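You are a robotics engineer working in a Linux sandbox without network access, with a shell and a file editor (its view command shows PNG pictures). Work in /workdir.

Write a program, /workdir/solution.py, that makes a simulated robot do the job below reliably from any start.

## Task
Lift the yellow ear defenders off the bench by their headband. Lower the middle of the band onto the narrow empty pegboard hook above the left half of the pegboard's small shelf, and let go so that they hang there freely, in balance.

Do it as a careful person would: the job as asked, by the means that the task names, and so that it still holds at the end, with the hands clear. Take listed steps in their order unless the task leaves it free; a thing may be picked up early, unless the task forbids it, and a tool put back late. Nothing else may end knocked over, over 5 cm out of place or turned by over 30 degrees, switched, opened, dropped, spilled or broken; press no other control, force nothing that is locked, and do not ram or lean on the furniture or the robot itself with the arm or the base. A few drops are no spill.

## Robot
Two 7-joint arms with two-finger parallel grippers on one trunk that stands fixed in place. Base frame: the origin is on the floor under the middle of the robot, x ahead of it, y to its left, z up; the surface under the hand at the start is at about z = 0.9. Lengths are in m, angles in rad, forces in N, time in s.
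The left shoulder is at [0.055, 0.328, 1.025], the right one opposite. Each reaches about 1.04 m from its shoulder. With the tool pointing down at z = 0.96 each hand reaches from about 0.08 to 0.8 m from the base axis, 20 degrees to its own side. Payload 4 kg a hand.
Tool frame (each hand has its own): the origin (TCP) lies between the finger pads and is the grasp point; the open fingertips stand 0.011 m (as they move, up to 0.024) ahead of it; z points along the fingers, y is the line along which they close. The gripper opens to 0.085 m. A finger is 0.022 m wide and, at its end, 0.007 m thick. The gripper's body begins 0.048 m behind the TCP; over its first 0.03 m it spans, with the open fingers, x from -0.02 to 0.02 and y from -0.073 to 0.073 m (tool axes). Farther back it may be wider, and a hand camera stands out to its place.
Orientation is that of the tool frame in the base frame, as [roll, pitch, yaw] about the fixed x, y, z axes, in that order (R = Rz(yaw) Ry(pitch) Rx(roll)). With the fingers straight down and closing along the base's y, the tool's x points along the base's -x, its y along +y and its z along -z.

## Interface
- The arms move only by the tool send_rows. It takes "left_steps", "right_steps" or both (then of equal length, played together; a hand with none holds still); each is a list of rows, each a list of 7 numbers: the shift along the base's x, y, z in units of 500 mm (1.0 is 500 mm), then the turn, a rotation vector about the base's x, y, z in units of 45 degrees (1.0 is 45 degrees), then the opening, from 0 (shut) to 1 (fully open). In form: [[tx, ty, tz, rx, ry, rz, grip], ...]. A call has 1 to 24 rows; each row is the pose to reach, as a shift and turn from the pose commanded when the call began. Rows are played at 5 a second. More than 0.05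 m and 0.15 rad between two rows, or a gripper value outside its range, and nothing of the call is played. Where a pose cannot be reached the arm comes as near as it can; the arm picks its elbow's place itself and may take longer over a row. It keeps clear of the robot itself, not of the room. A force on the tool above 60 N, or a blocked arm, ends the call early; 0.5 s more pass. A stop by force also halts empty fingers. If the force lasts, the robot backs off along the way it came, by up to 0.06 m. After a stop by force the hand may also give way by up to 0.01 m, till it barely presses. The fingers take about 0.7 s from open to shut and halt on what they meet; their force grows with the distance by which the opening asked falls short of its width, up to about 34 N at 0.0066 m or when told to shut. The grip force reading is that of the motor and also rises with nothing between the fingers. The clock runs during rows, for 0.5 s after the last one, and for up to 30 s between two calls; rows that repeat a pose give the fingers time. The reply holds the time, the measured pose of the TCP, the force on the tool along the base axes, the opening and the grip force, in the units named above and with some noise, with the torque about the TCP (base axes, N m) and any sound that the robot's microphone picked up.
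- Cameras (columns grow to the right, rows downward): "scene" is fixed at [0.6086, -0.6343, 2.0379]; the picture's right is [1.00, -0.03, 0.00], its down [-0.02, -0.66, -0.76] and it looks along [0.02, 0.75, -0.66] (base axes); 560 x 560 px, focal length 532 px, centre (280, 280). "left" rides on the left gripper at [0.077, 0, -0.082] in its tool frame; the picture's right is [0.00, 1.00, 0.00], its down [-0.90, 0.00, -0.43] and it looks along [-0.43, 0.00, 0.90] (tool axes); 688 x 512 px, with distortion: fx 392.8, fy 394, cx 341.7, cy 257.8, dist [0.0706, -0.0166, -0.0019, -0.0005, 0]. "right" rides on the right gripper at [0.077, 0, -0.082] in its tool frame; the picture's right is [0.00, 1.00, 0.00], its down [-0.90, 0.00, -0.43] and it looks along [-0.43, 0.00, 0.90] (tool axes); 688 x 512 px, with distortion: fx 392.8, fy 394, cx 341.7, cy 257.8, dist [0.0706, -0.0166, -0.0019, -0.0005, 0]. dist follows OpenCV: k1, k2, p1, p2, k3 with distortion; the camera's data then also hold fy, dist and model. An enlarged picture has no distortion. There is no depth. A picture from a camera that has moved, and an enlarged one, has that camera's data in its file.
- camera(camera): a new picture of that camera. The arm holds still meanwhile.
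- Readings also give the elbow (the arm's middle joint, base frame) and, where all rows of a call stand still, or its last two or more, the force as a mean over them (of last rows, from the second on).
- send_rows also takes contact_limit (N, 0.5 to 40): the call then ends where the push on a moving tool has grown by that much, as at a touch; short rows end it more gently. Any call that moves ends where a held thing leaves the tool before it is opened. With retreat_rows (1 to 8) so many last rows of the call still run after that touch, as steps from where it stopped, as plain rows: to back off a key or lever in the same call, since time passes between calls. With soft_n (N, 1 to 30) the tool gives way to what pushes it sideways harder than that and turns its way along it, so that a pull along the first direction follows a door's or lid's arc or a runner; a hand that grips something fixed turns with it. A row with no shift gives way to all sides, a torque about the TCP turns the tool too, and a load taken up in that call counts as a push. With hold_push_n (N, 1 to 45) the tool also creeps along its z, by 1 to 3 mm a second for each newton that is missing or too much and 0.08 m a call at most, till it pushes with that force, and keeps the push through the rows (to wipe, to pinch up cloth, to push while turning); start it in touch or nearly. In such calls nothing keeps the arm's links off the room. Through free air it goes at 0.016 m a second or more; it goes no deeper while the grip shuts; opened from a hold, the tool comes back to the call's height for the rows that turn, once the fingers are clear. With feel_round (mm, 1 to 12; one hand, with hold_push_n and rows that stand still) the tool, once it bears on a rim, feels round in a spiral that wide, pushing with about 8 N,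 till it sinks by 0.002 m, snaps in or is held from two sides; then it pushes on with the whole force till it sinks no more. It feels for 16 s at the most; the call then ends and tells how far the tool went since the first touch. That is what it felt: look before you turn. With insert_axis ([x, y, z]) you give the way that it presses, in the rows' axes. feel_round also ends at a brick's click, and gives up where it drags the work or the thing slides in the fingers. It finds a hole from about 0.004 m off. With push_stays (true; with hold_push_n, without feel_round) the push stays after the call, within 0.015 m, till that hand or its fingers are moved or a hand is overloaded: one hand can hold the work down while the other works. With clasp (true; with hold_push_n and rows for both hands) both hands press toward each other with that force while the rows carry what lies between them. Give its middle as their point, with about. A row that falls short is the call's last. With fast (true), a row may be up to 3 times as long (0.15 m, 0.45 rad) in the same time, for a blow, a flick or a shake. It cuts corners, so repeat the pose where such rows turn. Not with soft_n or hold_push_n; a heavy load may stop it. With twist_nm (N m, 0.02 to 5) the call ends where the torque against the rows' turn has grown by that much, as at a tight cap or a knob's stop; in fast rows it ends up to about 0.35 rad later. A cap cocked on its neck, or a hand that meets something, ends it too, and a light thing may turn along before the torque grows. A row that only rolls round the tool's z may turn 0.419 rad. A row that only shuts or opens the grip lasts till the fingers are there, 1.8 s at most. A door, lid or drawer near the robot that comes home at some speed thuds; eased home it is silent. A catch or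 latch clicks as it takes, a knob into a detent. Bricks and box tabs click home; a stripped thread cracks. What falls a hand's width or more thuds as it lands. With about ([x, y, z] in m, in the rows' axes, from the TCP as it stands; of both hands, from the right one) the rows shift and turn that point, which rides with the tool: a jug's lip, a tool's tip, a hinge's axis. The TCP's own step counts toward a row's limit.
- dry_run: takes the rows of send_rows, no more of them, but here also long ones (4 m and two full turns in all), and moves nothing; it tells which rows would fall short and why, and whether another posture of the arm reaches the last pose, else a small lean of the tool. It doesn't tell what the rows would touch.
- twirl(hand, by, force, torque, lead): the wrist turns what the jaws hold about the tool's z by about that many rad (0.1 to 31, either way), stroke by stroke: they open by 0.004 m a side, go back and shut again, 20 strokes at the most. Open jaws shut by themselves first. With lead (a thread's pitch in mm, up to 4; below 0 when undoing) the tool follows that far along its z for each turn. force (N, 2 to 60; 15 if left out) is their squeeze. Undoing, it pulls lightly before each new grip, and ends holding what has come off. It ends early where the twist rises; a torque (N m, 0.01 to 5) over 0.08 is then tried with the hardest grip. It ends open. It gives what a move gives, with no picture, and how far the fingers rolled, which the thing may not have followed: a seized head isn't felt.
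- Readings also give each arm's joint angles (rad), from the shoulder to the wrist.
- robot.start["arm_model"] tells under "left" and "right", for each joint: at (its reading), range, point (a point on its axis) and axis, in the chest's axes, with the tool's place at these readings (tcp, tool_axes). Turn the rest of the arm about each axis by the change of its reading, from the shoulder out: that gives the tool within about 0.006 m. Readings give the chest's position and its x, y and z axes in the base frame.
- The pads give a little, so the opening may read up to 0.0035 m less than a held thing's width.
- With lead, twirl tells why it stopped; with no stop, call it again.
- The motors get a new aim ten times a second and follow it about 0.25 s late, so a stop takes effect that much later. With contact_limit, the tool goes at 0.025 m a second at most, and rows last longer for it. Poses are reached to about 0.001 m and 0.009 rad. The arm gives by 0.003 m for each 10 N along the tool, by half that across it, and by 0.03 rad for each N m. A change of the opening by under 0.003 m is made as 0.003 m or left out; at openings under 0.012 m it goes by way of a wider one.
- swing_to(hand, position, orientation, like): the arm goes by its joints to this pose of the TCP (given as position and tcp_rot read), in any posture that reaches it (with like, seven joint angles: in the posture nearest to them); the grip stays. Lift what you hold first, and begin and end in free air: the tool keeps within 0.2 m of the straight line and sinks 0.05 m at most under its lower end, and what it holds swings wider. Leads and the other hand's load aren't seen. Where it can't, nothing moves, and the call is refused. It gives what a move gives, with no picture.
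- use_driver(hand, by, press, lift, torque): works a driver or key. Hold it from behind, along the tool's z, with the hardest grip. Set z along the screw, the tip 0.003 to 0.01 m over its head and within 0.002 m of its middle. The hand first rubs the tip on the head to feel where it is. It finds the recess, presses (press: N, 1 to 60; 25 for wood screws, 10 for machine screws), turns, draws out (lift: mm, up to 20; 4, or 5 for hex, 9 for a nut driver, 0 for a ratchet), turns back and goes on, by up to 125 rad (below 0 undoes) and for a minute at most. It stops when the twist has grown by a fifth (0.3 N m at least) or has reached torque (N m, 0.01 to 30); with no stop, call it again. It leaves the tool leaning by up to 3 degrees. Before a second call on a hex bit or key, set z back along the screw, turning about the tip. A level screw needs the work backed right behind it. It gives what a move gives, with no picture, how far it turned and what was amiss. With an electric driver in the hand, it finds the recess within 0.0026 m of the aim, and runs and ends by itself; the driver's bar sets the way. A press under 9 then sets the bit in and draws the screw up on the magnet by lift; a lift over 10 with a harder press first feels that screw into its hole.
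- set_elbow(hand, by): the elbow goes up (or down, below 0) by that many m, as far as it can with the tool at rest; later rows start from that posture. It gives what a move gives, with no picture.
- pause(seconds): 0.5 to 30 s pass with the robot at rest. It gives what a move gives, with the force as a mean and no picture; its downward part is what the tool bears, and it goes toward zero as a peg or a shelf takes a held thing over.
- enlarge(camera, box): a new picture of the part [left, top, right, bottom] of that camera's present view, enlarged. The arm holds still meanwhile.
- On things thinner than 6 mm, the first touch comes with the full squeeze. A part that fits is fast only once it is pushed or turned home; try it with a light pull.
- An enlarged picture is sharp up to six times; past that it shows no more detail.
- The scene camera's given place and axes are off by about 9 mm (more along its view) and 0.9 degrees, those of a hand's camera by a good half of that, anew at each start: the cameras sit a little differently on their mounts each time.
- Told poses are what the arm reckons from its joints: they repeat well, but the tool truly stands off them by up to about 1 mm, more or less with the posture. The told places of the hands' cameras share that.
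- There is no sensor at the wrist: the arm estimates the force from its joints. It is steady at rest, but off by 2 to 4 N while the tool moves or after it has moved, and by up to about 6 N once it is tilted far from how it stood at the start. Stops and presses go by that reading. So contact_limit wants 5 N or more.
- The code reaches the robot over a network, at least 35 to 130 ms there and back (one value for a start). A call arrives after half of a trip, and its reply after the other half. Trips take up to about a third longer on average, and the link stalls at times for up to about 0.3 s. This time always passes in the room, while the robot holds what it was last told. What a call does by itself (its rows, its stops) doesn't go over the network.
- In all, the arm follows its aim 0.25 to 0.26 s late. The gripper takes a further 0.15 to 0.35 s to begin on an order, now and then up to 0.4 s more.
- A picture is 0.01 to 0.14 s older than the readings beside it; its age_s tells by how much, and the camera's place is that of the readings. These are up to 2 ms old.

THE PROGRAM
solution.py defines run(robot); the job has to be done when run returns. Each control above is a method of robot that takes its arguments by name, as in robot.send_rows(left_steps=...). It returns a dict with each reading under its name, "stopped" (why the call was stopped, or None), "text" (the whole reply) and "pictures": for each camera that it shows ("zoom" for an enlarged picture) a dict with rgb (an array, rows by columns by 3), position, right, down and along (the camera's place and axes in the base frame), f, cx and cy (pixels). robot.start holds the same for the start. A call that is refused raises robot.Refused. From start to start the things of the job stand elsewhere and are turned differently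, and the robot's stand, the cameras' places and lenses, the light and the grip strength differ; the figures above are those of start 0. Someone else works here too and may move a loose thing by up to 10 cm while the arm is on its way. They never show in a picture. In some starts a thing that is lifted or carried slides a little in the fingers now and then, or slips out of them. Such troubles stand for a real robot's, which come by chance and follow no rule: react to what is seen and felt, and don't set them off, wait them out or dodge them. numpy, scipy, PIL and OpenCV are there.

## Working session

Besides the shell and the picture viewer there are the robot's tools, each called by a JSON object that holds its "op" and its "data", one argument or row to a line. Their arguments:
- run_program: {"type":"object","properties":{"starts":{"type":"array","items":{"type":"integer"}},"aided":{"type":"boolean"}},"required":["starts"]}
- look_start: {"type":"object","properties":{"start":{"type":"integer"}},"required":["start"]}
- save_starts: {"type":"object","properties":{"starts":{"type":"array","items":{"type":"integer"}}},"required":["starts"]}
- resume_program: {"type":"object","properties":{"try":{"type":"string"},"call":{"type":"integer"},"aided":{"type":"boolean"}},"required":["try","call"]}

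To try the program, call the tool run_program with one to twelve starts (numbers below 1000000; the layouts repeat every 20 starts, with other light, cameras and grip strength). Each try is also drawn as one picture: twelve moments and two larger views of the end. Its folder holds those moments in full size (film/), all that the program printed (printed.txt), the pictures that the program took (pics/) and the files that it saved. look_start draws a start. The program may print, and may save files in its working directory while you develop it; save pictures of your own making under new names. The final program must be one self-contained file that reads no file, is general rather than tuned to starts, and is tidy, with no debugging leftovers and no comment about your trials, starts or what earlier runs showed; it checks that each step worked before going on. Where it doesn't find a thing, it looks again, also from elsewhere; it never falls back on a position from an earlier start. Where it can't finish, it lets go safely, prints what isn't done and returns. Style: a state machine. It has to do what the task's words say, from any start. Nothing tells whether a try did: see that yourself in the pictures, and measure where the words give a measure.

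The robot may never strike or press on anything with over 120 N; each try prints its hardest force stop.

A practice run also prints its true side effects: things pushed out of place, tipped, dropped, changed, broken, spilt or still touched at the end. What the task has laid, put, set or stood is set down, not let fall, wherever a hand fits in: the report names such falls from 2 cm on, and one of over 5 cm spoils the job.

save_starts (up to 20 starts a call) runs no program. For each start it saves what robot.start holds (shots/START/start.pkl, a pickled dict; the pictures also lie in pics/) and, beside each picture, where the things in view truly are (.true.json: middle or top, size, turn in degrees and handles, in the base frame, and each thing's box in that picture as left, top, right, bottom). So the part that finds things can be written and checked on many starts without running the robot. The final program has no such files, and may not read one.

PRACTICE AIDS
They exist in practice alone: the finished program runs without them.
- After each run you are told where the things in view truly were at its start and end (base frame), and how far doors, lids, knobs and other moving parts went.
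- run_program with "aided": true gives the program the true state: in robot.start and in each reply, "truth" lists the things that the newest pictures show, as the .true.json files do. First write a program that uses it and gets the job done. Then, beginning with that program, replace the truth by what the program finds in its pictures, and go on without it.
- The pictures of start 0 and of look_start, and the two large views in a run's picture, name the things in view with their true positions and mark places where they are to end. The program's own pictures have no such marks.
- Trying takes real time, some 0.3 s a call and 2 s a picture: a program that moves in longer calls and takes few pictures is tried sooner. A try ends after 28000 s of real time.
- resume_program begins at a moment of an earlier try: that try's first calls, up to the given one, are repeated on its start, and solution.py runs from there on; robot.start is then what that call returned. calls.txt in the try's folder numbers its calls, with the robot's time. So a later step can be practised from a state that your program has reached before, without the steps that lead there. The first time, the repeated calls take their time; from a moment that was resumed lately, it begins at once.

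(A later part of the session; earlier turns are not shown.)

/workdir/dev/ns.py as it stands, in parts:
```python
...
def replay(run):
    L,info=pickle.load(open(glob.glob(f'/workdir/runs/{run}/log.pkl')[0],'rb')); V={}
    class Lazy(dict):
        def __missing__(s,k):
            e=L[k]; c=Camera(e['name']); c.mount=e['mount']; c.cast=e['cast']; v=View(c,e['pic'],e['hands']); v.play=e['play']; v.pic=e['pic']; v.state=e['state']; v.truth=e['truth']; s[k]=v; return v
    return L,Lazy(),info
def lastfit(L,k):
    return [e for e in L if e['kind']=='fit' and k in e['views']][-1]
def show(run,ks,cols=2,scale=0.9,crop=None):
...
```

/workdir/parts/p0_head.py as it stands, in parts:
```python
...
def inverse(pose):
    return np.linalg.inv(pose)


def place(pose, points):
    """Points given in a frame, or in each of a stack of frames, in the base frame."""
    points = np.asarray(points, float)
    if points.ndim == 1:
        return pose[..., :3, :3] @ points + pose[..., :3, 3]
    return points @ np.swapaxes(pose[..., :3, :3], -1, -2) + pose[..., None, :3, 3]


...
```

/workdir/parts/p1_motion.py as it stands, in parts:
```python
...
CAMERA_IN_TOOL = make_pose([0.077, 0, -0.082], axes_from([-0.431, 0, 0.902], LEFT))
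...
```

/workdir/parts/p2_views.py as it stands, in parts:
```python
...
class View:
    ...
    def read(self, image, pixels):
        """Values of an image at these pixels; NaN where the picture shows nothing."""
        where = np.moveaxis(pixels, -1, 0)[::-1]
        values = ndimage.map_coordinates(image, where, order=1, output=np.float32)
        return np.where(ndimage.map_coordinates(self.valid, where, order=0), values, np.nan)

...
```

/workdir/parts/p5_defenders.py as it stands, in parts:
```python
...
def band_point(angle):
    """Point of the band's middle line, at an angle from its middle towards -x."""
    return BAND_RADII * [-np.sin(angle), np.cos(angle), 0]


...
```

```bash
cd /workdir && cat parts/p2_views.py parts/p4_shapes.py parts/p5_defenders.py
```

```text
# ------------------------------------------------------------------ pictures

class Camera:
    """What is learnt about one camera: how it sits on its mount, and its colour cast."""

    def __init__(self, name):
        self.name = name
        self.mount = np.eye(4)
        self.cast = np.zeros(2)


class View:
    """One picture, free of distortion. `hands` are spheres whose pixels are ignored."""

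    def __init__(self, camera, picture, hands):
        self.camera = camera
        axes = np.column_stack([picture["right"], picture["down"], picture["along"]])
        self.told = make_pose(picture["position"], Rotation.from_matrix(axes).as_matrix())
        self.play = np.eye(4)  # by how much the arm stood off its told pose
        self.focal = np.array([picture["f"], picture.get("fy", picture["f"])], float)
        self.centre = np.array([picture["cx"], picture["cy"]], float)
        rgb = np.ascontiguousarray(picture["rgb"], np.uint8)
        self.size = np.array(rgb.shape[1::-1])
        valid = np.ones(rgb.shape[:2], np.uint8)
        if "dist" in picture:
            matrix = np.eye(3)
            matrix[:2, :2], matrix[:2, 2] = np.diag(self.focal), self.centre
            rgb, valid = (cv2.undistort(image, matrix, np.array(picture["dist"], float))
                          for image in (rgb, valid))
        self.valid = cv2.erode(valid, np.ones((7, 7)), borderValue=0) > 0
        self.valid &= ~self._covered_by(hands)
        logs = np.log(cv2.GaussianBlur(rgb.astype(np.float32), (0, 0), 0.7) + 8)
        self.light = logs.mean(2)
        self.raw_tint = -np.diff(logs, axis=2)

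    def _covered_by(self, spheres):
        covered = np.zeros(self.size[::-1], np.uint8)
        centres = place(inverse(self.pose), spheres[:, :3])
        angles = np.linspace(0, 2 * np.pi, 16)
        for centre, radius in zip(centres, spheres[:, 3] + 0.006):
            if centre[2] > radius + 0.005:
                across = axes_from(centre, AHEAD + 0.1 * LEFT)[:, :2]
                rim = centre + radius * np.column_stack([np.cos(angles), np.sin(angles)]) @ across.T
                pixels = rim[:, :2] / rim[:, 2:] * self.focal + self.centre
                cv2.fillConvexPoly(covered, np.clip(pixels, -9999, 9999).astype(np.int32), 1)
        return covered > 0

    @property
    def pose(self):
        return self.told @ self.play @ self.camera.mount

    @property
    def eye(self):
        return self.pose[:3, 3]

    @property
    def tint(self):
        """Log ratios of red to green and of green to blue; both are zero on grey."""
        return np.moveaxis(self.raw_tint - self.camera.cast, 2, 0)

    def project(self, points):
        local = (points - self.eye) @ self.pose[:3, :3]
        return local[..., :2] / np.maximum(local[..., 2:], 1e-3) * self.focal + self.centre

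    def rays(self, pixels):
        flat = (np.atleast_2d(pixels) - self.centre) / self.focal
        return unit(np.column_stack([flat, np.ones(len(flat))]) @ self.pose[:3, :3].T)

    def pixels_per_metre(self, point):
        return self.focal[0] / max((point - self.eye) @ self.pose[:3, 2], 0.05)

    def read(self, image, pixels):
        """Values of an image at these pixels; NaN where the picture shows nothing."""
        where = np.moveaxis(pixels, -1, 0)[::-1]
        values = ndimage.map_coordinates(image, where, order=1, output=np.float32)
        return np.where(ndimage.map_coordinates(self.valid, where, order=0), values, np.nan)

    def pick(self, image, pixels):
        """Values of an image at the nearest pixels; beyond its rim, those of the rim."""
        u, v = np.moveaxis(np.clip(pixels + 0.5, 0, self.size - 1).astype(int), -1, 0)
        return image[v, u]

    def sample(self, image, points):
        return self.read(image, self.project(points))

    def soft(self, image):
        """A colour map, blurred, with NaN where the picture shows nothing."""
        return blur_seen(np.where(self.valid, image, np.nan), 2)

    def yellow(self):
        red, green = self.tint
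        return expit((green - 0.45) / 0.05) * expit((0.42 - red) / 0.04) * expit(red / 0.04)

    def grey(self):
        return expit((0.17 - np.abs(self.tint.sum(0))) / 0.035)

    def dark_grey(self):
        return self.grey() * expit((np.log(125) - self.light) / 0.12)

    def red(self):
        """Red things, with the labels and knobs on them."""
        return ndimage.binary_fill_holes(self.tint[0] > 0.5).astype(np.float32)

    def wood(self):
        red, green = self.tint
        return expit((0.17 - np.hypot(red - 0.19, green - 0.19)) / 0.02)


def mean_seen(values, axis=0, least=1):
    """Mean that leaves out NaN; NaN where fewer than `least` values remain."""
    seen = np.isfinite(values)
    count = seen.sum(axis)
    return np.where(count >= least, np.where(seen, values, 0).sum(axis) / np.maximum(count, 1), np.nan)


def median_seen(values, unseen=np.nan):
    """Median over the first axis that leaves out NaN."""
    return np.ma.median(np.ma.masked_invalid(values), axis=0).filled(unseen)


def blur_seen(image, sigma):
    """Gaussian blur that leaves NaN out, and in place."""
    seen = np.isfinite(image)
    total, weight = (cv2.GaussianBlur(part.astype(np.float32), (0, 0), sigma)
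                     for part in (np.where(seen, image, 0), seen))
    return np.where(seen, total / np.maximum(weight, 1e-6), np.nan)


# ------------------------------------------------------------------ shapes in pictures

OTHER, GREY, COLOURED = range(3)
Outline = namedtuple("Outline", "points normals colours painted")
Sighting = namedtuple("Sighting", "pose quality")


class Shape:
    """A thing of known shape: convex parts, each either grey or coloured."""

    def __init__(self, parts, colours):
        self.parts, self.colours = parts, np.array(colours)
        self.vertices = np.vstack(parts)
        self.middle = (self.vertices.min(0) + self.vertices.max(0)) / 2

    def _ranges(self, eye):
        return np.array([np.linalg.norm(part.mean(0) - eye) for part in self.parts])

    def nudged(self, pose, six):
        """The pose shifted, and turned about the thing's middle, in base axes; also for stacks."""
        poses = np.tile(pose, six.shape[:-1] + (1, 1))
        poses[..., :3, :3] = turn(six[..., 3:]) @ pose[:3, :3]
        return shifted(poses, six[..., :3] + place(pose, self.middle) - place(poses, self.middle))

    def outline(self, view, pose):
        """The borders that a picture should show: points of the shape, with outward normals."""
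        order = np.argsort(-self._ranges(place(inverse(pose), view.eye)))
        layers = np.zeros(view.valid.shape, np.uint8)
        spacing = max(4, 0.003 * view.pixels_per_metre(pose[:3, 3]))
        samples = []
        for layer, index in enumerate(order, 1):
            pixels = np.clip(view.project(place(pose, self.parts[index])), -2000, 2000)
            hull = cv2.convexHull(pixels.astype(np.float32), returnPoints=False)[:, 0]
            cv2.fillConvexPoly(layers, np.int32(np.round(16 * pixels[hull])), layer, shift=4)
            hull = np.append(hull, hull[0])
            corners, sides = self.parts[index][hull], np.diff(pixels[hull], axis=0)
            lengths = np.linalg.norm(sides, axis=1, keepdims=True) + 1e-9
            ends = np.cumsum(lengths)
            along = np.arange(spacing / 2, ends[-1], spacing)
            k = np.searchsorted(ends, along)
            points = corners[k + 1] - (ends[k] - along)[:, None] / lengths[k] * (corners[k + 1] - corners[k])
            normals = sides[k, ::-1] * [1, -1] / lengths[k]
            samples.append(np.column_stack([points, normals, np.full(len(k), layer)]))
        points, normals, own = np.split(np.vstack(samples), [3, 5], axis=1)
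        own = own[:, 0].astype(int)
        colours = np.append(OTHER, self.colours[order])
        pixels = view.project(place(pose, points))
        inside, outside = (view.pick(layers, pixels + step * normals) for step in (-1.5, 2.5))
        shown = (colours[inside] == colours[own]) & (colours[outside] != colours[own]) & (outside < own)
        return Outline(points[shown], normals[shown], colours[own[shown]], colours[layers])

    def search(self, views, maps, guess, spread, rounds=3):
        """The pose near a guess at whose outline the colours change most.

        `maps` holds, for each view, a map of the grey parts' colour and one of the others'.
        """
        rng = np.random.default_rng(0)
        for size in 0.5 ** np.arange(rounds):
            poses = self.nudged(guess, np.vstack([np.zeros(6), rng.normal(size=(400, 6)) * spread * size]))
            total, count = np.zeros(len(poses)), 1
            for view, images in zip(views, maps):
                points, normals, colours, _ = (part[::2] for part in self.outline(view, guess))
                pixels = view.project(place(poses, points))
                step = 0.0035 * view.pixels_per_metre(guess[:3, 3]) * normals
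                for colour, image in zip((GREY, COLOURED), images):
                    mine = colours == colour
                    inside, outside = (view.pick(image, pixels[:, mine] + way * step[mine]) for way in (-1, 1))
                    total += np.nansum(inside - outside, axis=1)
                count += len(points)
            guess = poses[total.argmax()]
        return Sighting(guess, total.max() / count)

    def _borders(self, view, pose, reach):
        """Outline points, their normals, the picture's borders along those, and their strength."""
        points, normals, colours, painted = self.outline(view, pose)
        pixels = view.project(place(pose, points))
        seen = view.pick(view.valid, pixels - 3 * normals) & view.pick(view.valid, pixels + 3 * normals)
        points, normals, colours, pixels = (part[seen] for part in (points, normals, colours, pixels))
        scale = view.pixels_per_metre(pose[:3, 3])
        reach = max(reach * scale, 3)
        offsets = np.arange(-reach - 3, reach + 3, 0.5)
        across = pixels[:, None] + offsets[:, None] * normals[:, None]
        chances = colour_chances(view, painted, int(0.02 * scale))
        profiles = np.where(colours[:, None] == GREY, *(view.read(image, across) for image in chances[1:]))
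        drops = np.nan_to_num(ndimage.correlate1d(profiles, np.sign(np.arange(6, -7, -1)) / 6, mode="nearest"))
        best = (drops * np.exp(-0.5 * (offsets / reach) ** 2)).argmax(1)
        return points, normals, pixels + offsets[best, None] * normals, drops[np.arange(len(best)), best]

    def fit(self, views, guess, spread=(0.004,) * 3 + (0.04,) * 3):
        """Draw a pose onto the pictures' borders; its quality is the share of the outline that fits."""
        def misfit(six):
            pose = self.nudged(guess, six)
            return np.concatenate([((view.project(place(pose, points)) - targets) * normals).sum(1)
                                   / (0.7 + 0.0007 * view.pixels_per_metre(guess[:3, 3]))
                                   for view, (points, normals, targets, _) in zip(views, clear)])

        six = np.zeros(6)
        for reach in (0.008, 0.006, 0.004, 0.003, 0.002, 0.002):
            borders = [self._borders(view, self.nudged(guess, six), reach) for view in views]
            clear = [[part[border[3] > 0.4] for part in border] for border in borders]
            if sum(len(border[0]) for border in clear) < 25:
                return Sighting(guess, 0)
            six = robust_fit(misfit, np.array(spread), 2, six)
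        fitting = (np.abs(misfit(six)) < 1.2).sum()
        return Sighting(self.nudged(guess, six), fitting / max(sum(len(border[0]) for border in borders), 70))


def colour_chances(view, painted, margin):
    """Each pixel's chance of each colour class, learnt from where a shape is now painted."""
    sizes = np.array([16, 32, 32])
    features = np.dstack([view.light, *view.tint])
    bins = np.clip(((features - [2.5, -0.3, -0.3]) / [0.2, 0.04, 0.05]).astype(int), 0, sizes - 1)
    bins = np.ravel_multi_index(np.moveaxis(bins, 2, 0), sizes)
    near = view.valid & (cv2.dilate(painted.astype(np.uint8), np.ones((2 * margin + 1,) * 2)) > 0)
    shares = []
    for colour in (OTHER, GREY, COLOURED):
        region = near & (cv2.erode((painted == colour).astype(np.uint8), np.ones((3, 3))) > 0)
        counts = np.bincount(bins[region], minlength=sizes.prod()).reshape(sizes).astype(np.float32)
        shares.append(ndimage.gaussian_filter(counts, 0.7).ravel() / max(counts.sum(), 1) + 1e-6)
    return (np.array(shares) / sum(shares))[:, bins]


def best_of(sightings):
    return max(sightings, key=lambda seen: seen.quality)


# ------------------------------------------------------------------ ear defenders

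# Their frame: origin in the middle of the band's arc, x across the cups, y to the band's middle.
BAND_RADII = np.array([0.0539, 0.0556, 0])
BAND_HALF_THICKNESS, BAND_HALF_WIDTH, BAND_END = 0.0029, 0.0171, 1.947
BAND_FLATS_EVERY = 0.77
BAND_MIDDLE = np.array([0, BAND_RADII[1] - BAND_HALF_THICKNESS, 0])  # on its inner face
CUPS_MIDDLE = np.array([0, -0.0826, 0])
CUP_RADII = np.array([0, 0.0493, 0.0403])
CUSHION_RINGS = (0.0127, 0.815), (0.0169, 1), (0.0282, 1)  # x and scale
SHELL_RINGS = (0.0282, 1), (0.035, 1.009), (0.0519, 0.877), (0.0622, 0.473)
LYING_FLAT, LYING_ON_A_CUP = turn([-0.175, 0, 0]), turn([0, np.pi / 2, 0])
TURNED_OVER = make_pose(np.zeros(3), turn([0, np.pi, 0]))  # which leaves their shape the same
GRIP_DEPTH = 0.009  # from the TCP to the middle line of a band in the fingers
GOOD_FIT, FAIR_FIT, SHADED_FIT = 0.72, 0.55, 0.35


def band_point(angle):
    """Point of the band's middle line, at an angle from its middle towards -x."""
    return BAND_RADII * [-np.sin(angle), np.cos(angle), 0]


class Defenders(Shape):
    """A dark band, and two cups with a dark cushion and a yellow shell each."""

    def __init__(self):
        def section(angle):
            width = BAND_HALF_WIDTH * (1 if abs(angle) < BAND_END else 0.35)
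            outward = BAND_HALF_THICKNESS * unit(band_point(angle))
            return [band_point(angle) + i * a * outward + j * b * width * UP
                    for a, b in ((1, 0.85), (0.4, 1)) for i in (-1, 1) for j in (-1, 1)]

        sections = [section(angle) for angle in np.linspace(-BAND_END, BAND_END, 19)]
        band = [np.array(first + second) for first, second in zip(sections, sections[1:])]
        oval = CUP_RADII * [(0, np.cos(a), np.sin(a)) for a in np.linspace(0, 2 * np.pi, 28, endpoint=False)]
        cups = [np.vstack([CUPS_MIDDLE + side * x * AHEAD + scale * oval for x, scale in rings])
                for side in (-1, 1) for rings in (CUSHION_RINGS, SHELL_RINGS)]
        super().__init__(band + cups, [GREY] * len(band) + [GREY, COLOURED] * 2)
        self.cup_spheres = grid([-0.028, 0.028], CUPS_MIDDLE[1] + np.array([-0.01, 0.01]), [0], [0.041])
        band_spheres = [(*band_point(angle), 0.017) for angle in np.linspace(-BAND_END, BAND_END, 9)]
        self.spheres = np.vstack([self.cup_spheres, band_spheres])

    def _ranges(self, eye):
        """A shell hides its cushion only from an eye outside their common face."""
        ranges = super()._ranges(eye)
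        for cushion, side in ((-4, -1), (-2, 1)):
            ranges[cushion] = ranges[cushion + 1] + 1e-4 * np.sign(side * eye[0] - SHELL_RINGS[0][0])
        return ranges

    def resting(self, cups_at, yaw, lying=LYING_FLAT):
        axes = turn(yaw * UP) @ lying
        position = cups_at - axes @ CUPS_MIDDLE
        position[2] = BENCH_Z - (self.vertices @ axes[2]).min()
        return make_pose(position, axes)

    @staticmethod
    def _maps(views):
        return [(view.soft(view.dark_grey()), view.soft(view.yellow())) for view in views]

    def follow(self, views, guess, shift, angle):
        """Find them again, within about this shift and angle of a guess."""
        seen = self.fit(views, guess)
        if seen.quality > GOOD_FIT:
            return seen
        rough = self.search(views, self._maps(views), guess, np.repeat([shift, angle], 3), rounds=4)
        return best_of([seen, self.fit(views, rough.pose)])

    def follow_held(self, views, guess, tool):
        """Find them in a hand, in which they may have turned about the line between the pads."""
        best = self.fit(views, guess)
        if best.quality > GOOD_FIT:
            return best
        pinch = backed(tool, -GRIP_DEPTH)
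        turned = [pinch @ make_pose(np.zeros(3), turn(angle * LEFT)) @ inverse(pinch) @ guess
                  for angle in (0, 0.15, -0.15, 0.3, -0.3, 0.45, -0.45, 0.6, -0.6)]
        maps = self._maps(views)
        rough = [self.search(views, maps, pose, np.repeat([0.005, 0.06], 3)) for pose in turned]
        for start in sorted(rough, key=lambda seen: -seen.quality)[:3]:
            best = best_of([best, self.fit(views, start.pose)])
        return best

    def settled(self, views, seen):
        """The pose of a sighting; where it is nearly flat on the bench, fitted as quite so."""
        pose = seen.pose if seen.pose[2, 2] > 0 else seen.pose @ TURNED_OVER
        flat = self.resting(place(pose, CUPS_MIDDLE), np.arctan2(pose[1, 0], pose[0, 0]))
        shift, angle = apart(pose, flat)
        if shift > 0.012 or angle > 0.15:
            return pose
        lying = self.fit(views, flat, (0.004, 0.004, 1e-5, 1e-5, 1e-5, 0.04))
        return lying.pose if lying.quality > self.fit(views, pose).quality - 0.12 else pose

    def find_on_bench(self, views):
        """Look for them anywhere on the bench, starting from the yellowest places."""
        maps, best = self._maps(views), Sighting(None, 0)
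        xs, ys = np.arange(0.15, 0.88, 0.005), np.arange(-0.6, 0.6, 0.005)
        spots = grid(xs, ys, [BENCH_Z + 0.05])
        yellow = np.nan_to_num(mean_seen([view.sample(view.yellow(), spots) for view in views]))
        yellowness = ndimage.gaussian_filter(yellow.reshape(len(xs), -1), 10).ravel()
        for _ in range(3):
            if yellowness.max() < 0.04:
                break
            spot = spots[yellowness.argmax()]
            yellowness[np.linalg.norm(spots - spot, axis=1) < 0.08] = 0
            for lying in (LYING_FLAT, LYING_ON_A_CUP):
                rough = [self.search(views, maps, self.resting(spot, yaw, lying), [0.018, 0.018, 0, 0, 0, 0.2])
                         for yaw in np.arange(12) * np.pi / 6]
                for start in sorted(rough, key=lambda seen: -seen.quality)[:3]:
                    seen = self.follow(views, start.pose, 0.012, 0.25)
                    # From this far the cameras may disagree a little, so each also judges alone.
                    singly = np.mean([self.fit([view], seen.pose).quality for view in views])
                    best = best_of([best, seen, Sighting(seen.pose, singly)])
                    if best.quality > GOOD_FIT:
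                        return best
        return best


DEFENDERS = Defenders()
```

```bash
cd /workdir && cat parts/p6_room.py parts/p7_plan.py; cat dev/ns.py; cat dev/brief.sh
```

```text
# ------------------------------------------------------------------ bench

# Shapes of the bench's fittings: boxes about the middle of the foot, in the room's axes.
PRESS_BODY = np.array([[(-0.072, -0.080, 0), (0.072, 0.080, 0.028)],
                       [(0.070, -0.040, 0), (0.158, 0.040, 0.035)],
                       [(0.084, -0.022, 0), (0.142, 0.022, 0.190)],
                       [(-0.014, -0.026, 0.120), (0.142, 0.026, 0.190)]])
PRESS_RAM_AND_LEVER = np.array([[(-0.012, -0.015, 0), (0.060, 0.015, 0.280)],
                                [(-0.020, 0.020, 0.100), (0.025, 0.065, 0.240)],
                                [(0.034, -0.028, 0.190), (0.090, 0.028, 0.280)],
                                [(0.034, -0.014, 0.190), (0.090, 0.014, 0.475)]])
SEALER_BODY = np.array([[(-0.062, -0.060, 0), (0.060, 0.060, 0.040)],
                        [(-0.030, -0.060, 0), (0.060, 0.060, 0.095)]])
SEALER_SWITCH_AND_PAD = np.array([[(-0.085, -0.025, 0), (-0.030, 0.025, 0.085)],
                                  [(-0.020, -0.040, 0), (0.060, 0.040, 0.112)]])
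FAR = 3.0
SMALL_THINGS = 0.025  # height of what lies about on the bench
# From the board's plane: tools at the back of the bench, sockets and plugs, shelf and hooks.
ALONG_THE_WALL = np.array([[(-0.105, -FAR, 0), (FAR, FAR, BENCH_Z + 0.095)],
                           [(-0.06, -FAR, 0), (FAR, FAR, FAR)],
                           [(-0.105, -FAR, BENCH_Z + 0.44), (FAR, FAR, FAR)]])
UNSEEN_SIDES = np.array([[(0.45, 0.45, 0), (FAR, FAR, BENCH_Z + 0.25)],
                         [(0.45, -FAR, 0), (FAR, -0.45, BENCH_Z + 0.25)]])


class Room:
    """What the arms keep out of, in axes squared to the pegboard, and where the bench is bare."""

    CELL = 0.005

    def __init__(self):
        # Until the room has been surveyed, the hands stay near the trunk or high up.
        self.frame = np.eye(4)
        self.wall = 0.8
        self.fittings = np.array([[(0.52, -FAR, 0), (FAR, FAR, BENCH_Z + 0.52)],
                                  [(0.1, -FAR, 0), (FAR, FAR, BENCH_Z + 0.1)]])
        self.defenders = None  # their pose, while no hand holds them
        self.xs, self.ys = np.arange(0.2, 0.9, self.CELL), np.arange(-0.5, 0.5, self.CELL)
        self.margins = None

    def set_wall(self, board):
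        self.frame = make_pose(np.zeros(3), board.frame[:3, :3])
        self.wall = place(inverse(self.frame), board.frame[:3, 3])[0]

    def fixed_gap(self, spheres):
        """Gap to all that stands on the bench or hangs on the wall."""
        boxes = np.vstack([self.fittings, UNSEEN_SIDES, ALONG_THE_WALL + self.wall * AHEAD])
        return box_gap(moved_spheres(inverse(self.frame), spheres), boxes)

    def gap(self, spheres):
        """Gap to everything, with the bench's top and the defenders."""
        gap = np.minimum(self.fixed_gap(spheres), height_over_bench(spheres) - SMALL_THINGS)
        if self.defenders is None:
            return gap
        return np.minimum(gap, sphere_gap(spheres, moved_spheres(self.defenders, DEFENDERS.spheres)))

    def _locate(self, views, colour, body, name):
        """Where a fitting of this colour and shape stands free on the bench."""
        def share(points):
            points = place(self.frame, feet[:, None] + points)
            seen = [view.sample(image, points) for view, image in zip(views, maps)]
            return np.nan_to_num(seen, nan=0.5).mean((0, 2))

        maps = [view.soft(colour(view)) for view in views]
        feet = grid(np.arange(0.35, self.wall - 0.1, 0.012), np.arange(-0.42, 0.42, 0.012), [BENCH_Z])
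        within = np.vstack([grid(*np.linspace(low, high, 4).T) for low, high in body])
        front, right = body[0, 0, :2] - 0.04
        around = np.vstack([grid(np.linspace(front, 0, 5), [right, -right], [0]),
                            grid([front], np.linspace(right, -right, 8), [0])])
        scores = share(within) - 0.6 * share(around)
        if scores.max() < 0.5:
            raise Setback(f"the {name} was not found")
        shape = Shape([grid(*box.T) for box in body], [GREY] * len(body))
        seen = shape.search(views, [[image] for image in maps], self.frame @ make_pose(feet[scores.argmax()]),
                            [0.015, 0.015, 0, 0, 0, 0])
        return place(inverse(self.frame), seen.pose[:3, 3])

    def find_fittings(self, views):
        press = self._locate(views, View.grey, PRESS_BODY, "rivet press")
        sealer = self._locate(views, View.red, SEALER_BODY, "heat sealer")
        self.fittings = np.vstack([press + PRESS_BODY, press + PRESS_RAM_AND_LEVER,
                                   sealer + SEALER_BODY, sealer + SEALER_SWITCH_AND_PAD])

    def chart_bare(self, views):
        """Note where the bench shows bare wood, or only the defenders lie."""
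        cells = place(self.frame, grid(self.xs, self.ys, [BENCH_Z]))
        bare = np.fmax.reduce([view.sample(view.wood(), cells) for view in views]) > 0.5
        bare |= cKDTree(place(self.defenders, DEFENDERS.vertices)[:, :2]).query(cells[:, :2])[0] < 0.025
        taken = ndimage.binary_opening(~bare.reshape(len(self.xs), -1), [[1, 1]], border_value=1)
        self.margins = ndimage.distance_transform_edt(~taken) * self.CELL

    def bare_margin(self, points):
        """Distance from under these points to anything that lies on the bench."""
        where = (place(inverse(self.frame), points)[..., :2] - [self.xs[0], self.ys[0]]) / self.CELL
        return ndimage.map_coordinates(self.margins, np.moveaxis(where, -1, 0), order=1)


def height_over_bench(spheres):
    return (spheres[..., 2] - spheres[..., 3]).min(-1) - BENCH_Z


# ------------------------------------------------------------------ grips

OPEN_FOR_BAND = 0.036
HOVER = 0.10  # how far back along the fingers a grip is begun
LIFT = 0.12
READY, IN_FRONT = 0.15, 0.07  # how far out from the hook's seat the band waits and is aligned
OVER_TIP = 0.025  # height over the seat at which the band passes the hook's tip
LEAST_SPARE = 0.02  # reach to spare at the hook, for a band that turns a little in the fingers
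LEAST_GAP = 0.009
UPRIGHT = np.column_stack([-LEFT, UP, -AHEAD])

Stance = namedtuple("Stance", "cost arm body grip hovering lifted")


def band_grip(angle, slant, camera_side=1):
    """A tool pose in the defenders' frame: fingers on both faces of the band, slanted along it."""
    along = np.array([np.cos(angle), np.sin(angle), 0])
    axes = axes_from(np.sin(slant) * along - np.cos(slant) * UP, camera_side * along)
    return backed(make_pose(band_point(angle), axes), GRIP_DEPTH)


def band_grips(angles, slants, camera_sides):
    """All grips with these angles and slants, in degrees, and their costs.

    The pads hold best on the band's flats, and the camera must not come close to a cup.
    """
    ways = grid(np.radians(angles), np.radians(slants), camera_sides)
    angle, slant, _ = ways.T
    off_flat = np.abs(angle - BAND_FLATS_EVERY * np.round(angle / BAND_FLATS_EVERY))
    grips = np.array([band_grip(*way) for way in ways])
    lens_gap = np.linalg.norm(place(grips, CAMERA_IN_TOOL[:3, 3]) - CUPS_MIDDLE, axis=1)
    return grips, 8 * off_flat + 3 * np.abs(slant) + 150 * np.maximum(0.125 - lens_gap, 0)


def hanging(hook, out=0.0, up=0.0):
    """The defenders' pose on the hook, or this far out from and over its seat."""
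    return hook @ make_pose(np.array([-out, 0, up]) - UPRIGHT @ BAND_MIDDLE, UPRIGHT)


class Planner:
    """Chooses the hand, the grip and, if need be, a spot on which to change grip."""

    def __init__(self, room, left, right, hook):
        self.room, self.left, self.right, self.hook = room, left, right, hook
        grips, costs = band_grips([45, 50, 80, 85, 90], range(10, 36, 5), [1])
        spare = self.spare_reach(inverse(grips))
        if spare.max() < LEAST_SPARE:
            raise Setback("the hook is out of reach")
        self.hang_grips = grips[spare >= LEAST_SPARE]
        self.hang_costs = (costs + 150 * np.maximum(2 * LEAST_SPARE - spare, 0))[spare >= LEAST_SPARE]
        self.other_grips, self.other_costs = band_grips(range(-100, 101, 10), range(-30, 31, 5), [1, -1])

    def spare_reach(self, held):
        """The reach that the left arm has left when it holds the defenders so over the hook."""
        return self.left.kin.spare_reach(hanging(self.hook, 0, OVER_TIP) @ inverse(held))

    def ready_postures(self, held):
        """Postures of the left arm that hold the defenders ready to go straight onto the hook."""
        kin = self.left.kin
        q, _ = kin.postures(np.array([hanging(self.hook, 0, OVER_TIP) @ inverse(held)]), 120, self.left.posture)
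        if not len(q):
            return q
        ready, reached = kin.solve(hanging(self.hook, READY, OVER_TIP) @ inverse(held), q)
        costs = kin.awkwardness(q) + kin.awkwardness(ready) + kin.effort(self.left.posture, ready)
        return distinct(ready[reached][np.argsort(costs[reached])])

    def _hand_gap(self, tools):
        """Gap of the hand to the fittings on its way to these tool poses, and up from them."""
        way = [tools, backed(tools, HOVER / 2), backed(tools, HOVER), shifted(tools, LIFT / 2 * UP),
               shifted(tools, LIFT * UP)]
        return self.room.fixed_gap(moved_spheres(np.array(way), hand_spheres(OPEN_FOR_BAND))).min(0)

    def _stances(self, arm, bodies, grips, costs, keep=40):
        """Ways for an arm to take these grips on defenders that lie so, and to lift them; best first."""
        bodies, grips = (poses.reshape(-1, 4, 4) for poses in np.broadcast_arrays(bodies, grips))
        tools = bodies @ grips
        hands = moved_spheres(tools, hand_spheres(OPEN_FOR_BAND))
        gaps = self._hand_gap(tools)
        cup_gaps = sphere_gap(hands, moved_spheres(bodies, DEFENDERS.cup_spheres))
        spare = np.minimum(arm.kin.spare_reach(tools), arm.kin.spare_reach(backed(tools, HOVER)))
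        fits = (gaps > LEAST_GAP) & (cup_gaps > -0.003) & (height_over_bench(hands) > -0.004) & (spare > 0)
        costs = costs.ravel() + 120 * np.maximum(0.04 - gaps, 0) + 400 * np.maximum(0.004 - cup_gaps, 0)
        chosen = np.flatnonzero(fits)[np.argsort(costs[fits])][:keep]
        q, index = arm.kin.postures(tools[chosen], 16, arm.home)
        if not len(q):
            return []
        index = chosen[index]
        hovering, can_hover = arm.kin.solve(backed(tools[index], HOVER), q, 10)
        lifted, can_lift = arm.kin.solve(shifted(tools[index], LIFT * UP), q, 10)
        fine = can_hover & can_lift
        for posture in (q, hovering, lifted):
            fine &= np.abs(posture - q).max(1) < 0.9
            fine &= arm.clearance_at_work(posture, OPEN_FOR_BAND) > LEAST_GAP
        costs = costs[index] + np.max([arm.kin.awkwardness(posture) for posture in (q, hovering, lifted)], axis=0)
        costs += 0.5 * arm.kin.effort(arm.posture, hovering)
        return [Stance(costs[k], arm, bodies[index[k]], grips[index[k]], hovering[k], lifted[k])
                for k in np.flatnonzero(fine)[np.argsort(costs[fine])]]

    def _either_way_up(self, arm, body, grips, costs):
        return [stance for pose in (body, body @ TURNED_OVER) for stance in self._stances(arm, pose, grips, costs)]

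    def for_hanging(self, body):
        """Stances in which the left hand takes a grip that reaches the hook."""
        return sorted(self._either_way_up(self.left, body, self.hang_grips, self.hang_costs), key=lambda s: s.cost)

    def for_moving(self, body):
        """Stances in which either hand takes any grip on the band."""
        stances = [stance for arm in (self.left, self.right)
                   for stance in self._either_way_up(arm, body, self.other_grips, self.other_costs)]
        return sorted(stances, key=lambda stance: stance.cost)

    @cached_property
    def _spots(self):
        """Poses on the bare bench from which the left hand can hang them, and their costs."""
        places = grid(np.arange(0.36, 0.65, 0.02), np.arange(-0.2, 0.25, 0.02), [0])
        few = self.hang_costs.argsort()[:12:4]
        stances = []
        for yaw in np.arange(12) * np.pi / 6:
            bodies = np.array([DEFENDERS.resting(spot, yaw) for spot in places])
            spheres = moved_spheres(bodies, DEFENDERS.spheres)
            margins = np.minimum((self.room.bare_margin(spheres[..., :3]) - 0.7 * spheres[..., 3]).min(1),
                                 self.room.fixed_gap(spheres))
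            costs = 60 * np.maximum(0.04 - margins[margins > 0.01, None], 0) + self.hang_costs[few]
            stances += self._stances(self.left, bodies[margins > 0.01, None], self.hang_grips[few], costs, 60)
        best = {stance.body.tobytes(): stance for stance in sorted(stances, key=lambda s: -s.cost)}
        return np.array([stance.body for stance in best.values()]), np.array([s.cost for s in best.values()])

    def for_setting_down(self, arm, held):
        """Stances in which an arm lays what it holds on one of those spots."""
        bodies, costs = self._spots
        if not len(bodies):
            return []
        stances = [stance for way_up in (np.eye(4), TURNED_OVER)
                   for stance in self._stances(arm, bodies @ way_up, inverse(held), costs, keep=60)]
        return sorted(stances, key=lambda stance: stance.cost)


import glob,pickle,json,time,os
for _f in sorted(glob.glob('/workdir/parts/p*.py')): exec(compile(open(_f).read(),_f,'exec'))
from PIL import Image
np.set_printoptions(precision=4,suppress=True,linewidth=170)
def hands_of(rd):
    return np.vstack([moved_spheres(make_pose(rd[h+'_position'],Rotation.from_euler('xyz',rd[h+'_tcp_rot']).as_matrix()),hand_spheres(rd[h+'_opening'])) for h in('left','right')])
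def survey(n):
    log,st=pickle.load(open(f'/workdir/runs/005_start{n}/views.pkl','rb')); cams={h:Camera(h) for h in('left','right')}
    V=[]
    for tag,h,p,rd in log:
        v=View(cams[h],p,hands_of(rd)); v.tag=tag; v.pic=p; V.append(v)
    return V,cams,st
def undist(v):
    p=v.pic
    if 'dist' not in p: return p['rgb'].copy()
    return cv2.undistort(p['rgb'],np.array([[p['f'],0,p['cx']],[0,p['fy'],p['cy']],[0,0,1]]),np.array(p['dist']))
def sheet(ims,cols,scale=1,name='/workdir/m0.png'):
    h=max(i.shape[0] for i in ims); w=max(i.shape[1] for i in ims); W=np.zeros((h*((len(ims)+cols-1)//cols),w*cols,3),np.uint8)
    for k,i in enumerate(ims):
        if i.ndim==2: i=np.dstack([i]*3)
        W[k//cols*h:][:i.shape[0],k%cols*w:k%cols*w+i.shape[1]]=np.clip(np.nan_to_num(i),0,255)
    Image.fromarray(cv2.resize(W,None,fx=scale,fy=scale,interpolation=cv2.INTER_AREA)).save(name)
def boarded(n,near=True):
    V,cams,st=survey(n); B=Board()
    for v in V:
        if v.tag=='far': B.add(v)
    B.locate()
    if near:
        for v in V:
            if v.tag=='near': B.add(v)
        B.calibrate()
    return B,V,st
def true_def(st):
    for t in st['truth']:
        if 'yellow' in t['name'] or ('ear' in t['name'] and 'handles' in t and t['centre'][2]<1.1): return t
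def drawn(v,pose=None,boxes=(),crop=None):
    im=undist(v).copy()
    if pose is not None:
        o=DEFENDERS.outline(v,pose)
        for u,c in zip(v.project(place(pose,o.points)),o.colours): cv2.circle(im,tuple(np.int32(u.round())),0 if crop else 1,(0,255,0) if c==1 else (255,0,255),-1)
    for lo,hi in boxes:
        c=v.project(grid(*np.array([lo,hi]).T))
        for i,j in itertools.combinations(range(8),2):
            if bin(i^j).count('1')==1: cv2.line(im,tuple(np.int32(c[i])),tuple(np.int32(c[j])),(0,255,255),1)
    if crop:
        u=v.project(place(pose,CUPS_MIDDLE/2)); w=crop*v.pixels_per_metre(pose[:3,3]); s=200/w
        im=cv2.warpAffine(im,np.array([[s,0,200-s*u[0]],[0,s,200-s*u[1]]]),(400,400))
    return im
def replay(run):
    L,info=pickle.load(open(glob.glob(f'/workdir/runs/{run}/log.pkl')[0],'rb')); V={}
    class Lazy(dict):
        def __missing__(s,k):
            e=L[k]; c=Camera(e['name']); c.mount=e['mount']; c.cast=e['cast']; v=View(c,e['pic'],e['hands']); v.play=e['play']; v.pic=e['pic']; v.state=e['state']; v.truth=e['truth']; s[k]=v; return v
    return L,Lazy(),info
def lastfit(L,k):
    return [e for e in L if e['kind']=='fit' and k in e['views']][-1]
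def show(run,ks,cols=2,scale=0.9,crop=None):
    L,V,info=replay(run); ims=[]
    for k in ks:
        F=[e for e in L if e['kind']=='fit' and k in e['views']]
        im=drawn(V[k],max(F,key=lambda e:e['q'])['pose'] if F else None,crop=crop)
        if not crop: im[~V[k].valid]=im[~V[k].valid]*np.array([.6,.6,1])+[0,0,0]
        ims.append(im)
    sheet(ims,cols,scale)
#!/bin/bash
# short account of runs
for d in /workdir/runs/$1_start*; do echo "== $(basename $d)"; python - $d <<'P'
import sys,re
out=[]
for l in open(sys.argv[1]+'/said.txt'):
    w=l.split()
    if not w: continue
    if w[0]=='fit': out.append(re.search(r'q(\d\.\d+)',l).group(1)[1:])
    elif w[0]=='Fz': out.append('F%.0f'%float(w[1]))
    elif w[0]=='!!': out.append('touch' if 'as much as was asked' in l else '['+l.strip()[:130]+']')
    elif w[0]=='EXC': out.append('**'+l.strip()[4:110]+'**')
    else:
        x=w[0]
        if x=='choose_grip': x+='('+('L' if "'left'" in l else 'R')+('h' if 'True' in l else 'm')+')'
        if x in('survey_hook',): x+=l[l.index('['):].strip()
        if x=='inspect': x+=l[l.rindex('['):].strip()+' '+w[1]
        out.append(x+';')
print(' '.join(out))
P
done
```

```bash
cd /workdir && head -80 runs/011_start23/said.txt | cut -c1-200
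```

```text
survey_board t=23 cpu 2.1   
survey_hook t=44 cpu 2.4  [0.8275 0.0643 1.6068] 
   fit [28, 33] q0.80 [-1.4  0.1  2.8] [0.6 2.  1.4]
   fit [28] q0.85 [ 2.6 -1.4 -1.4] [ 0.2 -0.9  0. ]
   fit [33] q0.85 [ 1.2  1.6 -5. ] [-1.  -1.1 -0.3]
   fit [28, 33] q0.78 [0.7 0.3 0. ] [ 0.   0.  -0.3]
   fit [28, 33] q0.81 [-0.1  0.1  0.4] [ 0.2  0.3 -0. ]
survey_bench t=63 cpu 2.6   
choose_grip t=89 cpu 1.0 ('left', False, 0.0357, [0.6, 0.5, -0.1, 1.3, 0.1, 1.2, -1.7])  
   fit [47] q0.82 [-0.  -1.5  2. ] [-0.2  0.5  0.6]
   fit [47] q0.79 [ 0.3 -0.6  0. ] [-0.  -0.  -0.1]
   fit [47] q0.82 [ 0. -0.  0.] [ 0. -0.  0.]
reach_for_band t=94 cpu 0.6 ('left', False, 0.0357, [0.6, 0.6, -0.1, 1.4, 0.1, 0.9, -1.7])  
   fit [53] q0.54 [0.3 0.5 1.9] [-0.3  0.4  0.2]
grasp t=96 cpu 0.2 ('left', False, 0.0108, [0.6, 0.6, -0.1, 1.4, 0.1, 0.9, -1.7])  
   fit [57] q0.95 [ 0.7 -1.3 -2.4] [ 1.3  2.9 -1.8]
lift t=99 cpu 0.3 ('left', False, 0.0113, [0.6, 0.5, -0.1, 1.2, 0.1, 1.3, -1.6])  
   fit [60] q0.87 [-0.1  0.4  0.1] [-0.1  0.1 -0.3]
   !! stopped in row 3 (left hand): the force on the tool changed by as much as was asked; the commanded pose now lies on the row's line, as far along as the tool got []
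set_down t=113 cpu 3.8 ('left', False, 0.0363, [0.4, 0.2, -0.2, 1.7, -0.0, 1.0, -1.2])  
choose_grip t=120 cpu 0.1 ('left', True, 0.0363, [1.3, 0.9, 1.2, 0.9, -0.7, 1.9, -2.4])  
   fit [69] q0.73 [ 1.7  1.9 -2.7] [-2.1 -5.8  0. ]
   fit [69] q0.73 [ 1.1 -0.7  0. ] [ 0.  -0.  -0.1]
   fit [69] q0.72 [ 0.   0.  -0.1] [ 0.2 -0.4  0.2]
reach_for_band t=125 cpu 1.0 ('left', True, 0.0363, [1.4, 0.9, 1.2, 1.2, -0.7, 1.6, -2.3])  
   fit [75] q0.59 [-0.2 -0.7  5.5] [-5.5  3.9  1.8]
   EXC Setback('the band is not between the fingers')
grasp t=125 cpu 0.3 ('left', True, 0.0363, [1.4, 0.9, 1.2, 1.2, -0.7, 1.6, -2.3])  
recover t=130 cpu 0.0 ('left', True, 0.0363, [1.3, 0.9, 1.2, 0.9, -0.7, 1.8, -2.4])  
   fit [82, 87] q0.82 [ 0.   0.9 -0.3] [-1.2 -0.1 -0.4]
   fit [82] q0.91 [ 1.4 -1.3  1.5] [2.1 1.2 0.2]
   fit [87] q0.81 [-0.1  0.6 -0.6] [-1.  -0.1 -0.8]
   fit [82, 87] q0.78 [ 0.1 -0.4  0. ] [-0.   0.   0.4]
   fit [82, 87] q0.82 [ 0.   0.1 -0.2] [-0.1 -0.1 -0. ]
survey_bench t=147 cpu 3.5 ('left', True, 0.0363, [1.0, -0.3, -0.2, 1.6, 0.6, 1.4, -1.3])  
choose_grip t=168 cpu 0.2 ('left', True, 0.0363, [1.3, 0.9, 1.2, 0.9, -0.7, 1.9, -2.4])  
   fit [100] q0.72 [ 1.8 -0.1 -1.8] [-2.  -4.4 -0.1]
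   fit [100] q0.73 [ 0.7 -0.6  0. ] [ 0. -0. -0.]
   fit [100] q0.72 [ 0.   0.  -0.3] [ 0.3 -0.9  0.3]
reach_for_band t=173 cpu 0.6 ('left', True, 0.0363, [1.4, 0.9, 1.2, 1.2, -0.7, 1.6, -2.3])  
   fit [106] q0.72 [-0.2 -0.7  6.2] [-4.6  6.2  1.6]
   EXC Setback('the band is not between the fingers')
grasp t=173 cpu 0.2 ('left', True, 0.0363, [1.4, 0.9, 1.2, 1.2, -0.7, 1.6, -2.3])  
recover t=178 cpu 0.0 ('left', True, 0.0363, [1.3, 0.9, 1.2, 0.9, -0.7, 1.8, -2.4])  
   fit [113, 118] q0.80 [-0.1  0.7 -0.4] [-1.2 -0.1 -0.1]
   fit [113] q0.92 [ 1.  -0.9  2. ] [2.4 0.4 0.6]
   fit [118] q0.82 [ 0.2  0.6 -1.8] [-0.9 -1.  -0.4]
   fit [113, 118] q0.82 [-0.1 -0.3  0. ] [-0.   0.   0.5]
   fit [113, 118] q0.80 [-0.   0.  -0.2] [-0.1 -0.1  0. ]
survey_bench t=195 cpu 2.1 ('left', True, 0.0363, [1.0, -0.3, -0.2, 1.6, 0.6, 1.5, -1.3])  
choose_grip t=215 cpu 0.2 ('left', True, 0.0363, [1.3, 0.9, 1.2, 0.9, -0.7, 1.9, -2.4])  
   fit [131] q0.72 [ 2.1 -0.5 -2.2] [-2.3 -5.2  0. ]
   fit [131] q0.74 [ -1.1  -1.  -10.2] [-8.6 -3.8  0.1]
   fit [131] q0.67 [0.7 0.1 0. ] [ 0.  -0.  -0.6]
   fit [131] q0.71 [ 0.6  0.2 -2.2] [-2.1 -3.1 -0.5]
reach_for_band t=220 cpu 0.9 ('left', True, 0.0363, [1.4, 0.9, 1.1, 1.2, -0.7, 1.6, -2.3])  
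   fit [138] q0.71 [-0.1 -0.5  6.3] [-5.1  5.6  1.3]
   EXC Setback('the band is not between the fingers')
grasp t=220 cpu 0.3 ('left', True, 0.0363, [1.4, 0.9, 1.1, 1.2, -0.7, 1.6, -2.3])  
recover t=225 cpu 0.0 ('left', True, 0.0363, [1.3, 0.9, 1.2, 0.9, -0.7, 1.8, -2.4])  
   fit [145, 150] q0.77 [-0.7 -0.6  0.6] [-1.1  0.3  0.8]
   fit [145] q0.92 [ 1.5 -1.   1.2] [2.1 0.  0.4]
   fit [150] q0.81 [ 0.1  0.8 -1.8] [-1.2 -0.8 -0.7]
   fit [145, 150] q0.78 [ 0.1 -0.3  0. ] [-0.   0.   0.5]
   fit [145, 150] q0.76 [-0.   0.  -0.1] [-0.1 -0.1  0. ]
survey_bench t=242 cpu 1.8 ('left', True, 0.0363, [1.0, -0.3, -0.2, 1.6, 0.6, 1.5, -1.3])  
choose_grip t=261 cpu 0.2 ('left', True, 0.0363, [1.3, 0.9, 1.2, 0.9, -0.7, 1.8, -2.4])  
   fit [163] q0.72 [ 2.6 -0.  -2.5] [-2.6 -5.2 -0.5]
   fit [163] q0.73 [ 0.9 -0.8  0. ] [ 0.  -0.   0.1]
   fit [163] q0.72 [ 0.2  0.1 -0.6] [ 0.5 -1.3  0.3]
reach_for_band t=266 cpu 0.6 ('left', True, 0.0363, [1.4, 0.9, 1.1, 1.2, -0.7, 1.6, -2.3])  
   fit [169] q0.69 [-0.2 -0.7  7.1] [-5.3  6.   1.9]
   EXC Setback('the band is not between the fingers')
grasp t=266 cpu 0.3 ('left', True, 0.0363, [1.4, 0.9, 1.1, 1.2, -0.7, 1.6, -2.3])  
recover t=271 cpu 0.0 ('left', True, 0.0363, [1.3, 0.9, 1.2, 0.9, -0.7, 1.8, -2.4])  
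   fit [176, 181] q0.83 [ 0.6  0.3 -0.5] [-1.5 -0.1 -0.8]
   fit [176] q0.95 [ 1.2 -1.   2.3] [2.6 0.7 0.5]
   fit [181] q0.81 [ 0.1  0.6 -1.4] [-1.  -0.5 -0.8]
   fit [176, 181] q0.79 [-0.1 -0.4  0. ] [-0.   0.   0.6]
   fit [176, 181] q0.82 [ 0.1  0.  -0.2] [-0.1 -0.1 -0. ]
```

```bash
cd /workdir && cat > dev/t19.py <<'E'
exec(open('/workdir/dev/ns.py').read())
show('011_start23',[69,75,106,53],2,0.9)
L,V,info=replay('011_start23')
for k in (75,106,138):
    f=lastfit(L,k); v=V[k]
    tool=v.told@inverse(CAMERA_IN_TOOL)
    for ang in (45,50,80,85,90,-45,-50,-80,-85,-90):
        p=place(inverse(tool)@f['pose'],band_point(np.radians(ang)))
        p0=place(inverse(tool)@f['guess'],band_point(np.radians(ang)))
        if np.linalg.norm(p0-[0,0,.009])<.003: print(k,ang,p0*1000,p*1000)
E
python dev/t19.py
```

```text
75 85 [ 0.6167 -0.3746  9.1489] [ 0.3891 -0.5049 -2.0537]
106 85 [ 0.3098 -0.7     9.0825] [ 0.7131 -0.6677 -4.4401]
138 85 [ 0.7601 -0.4251  8.8316] [ 1.5398 -0.2144 -4.3406]
```

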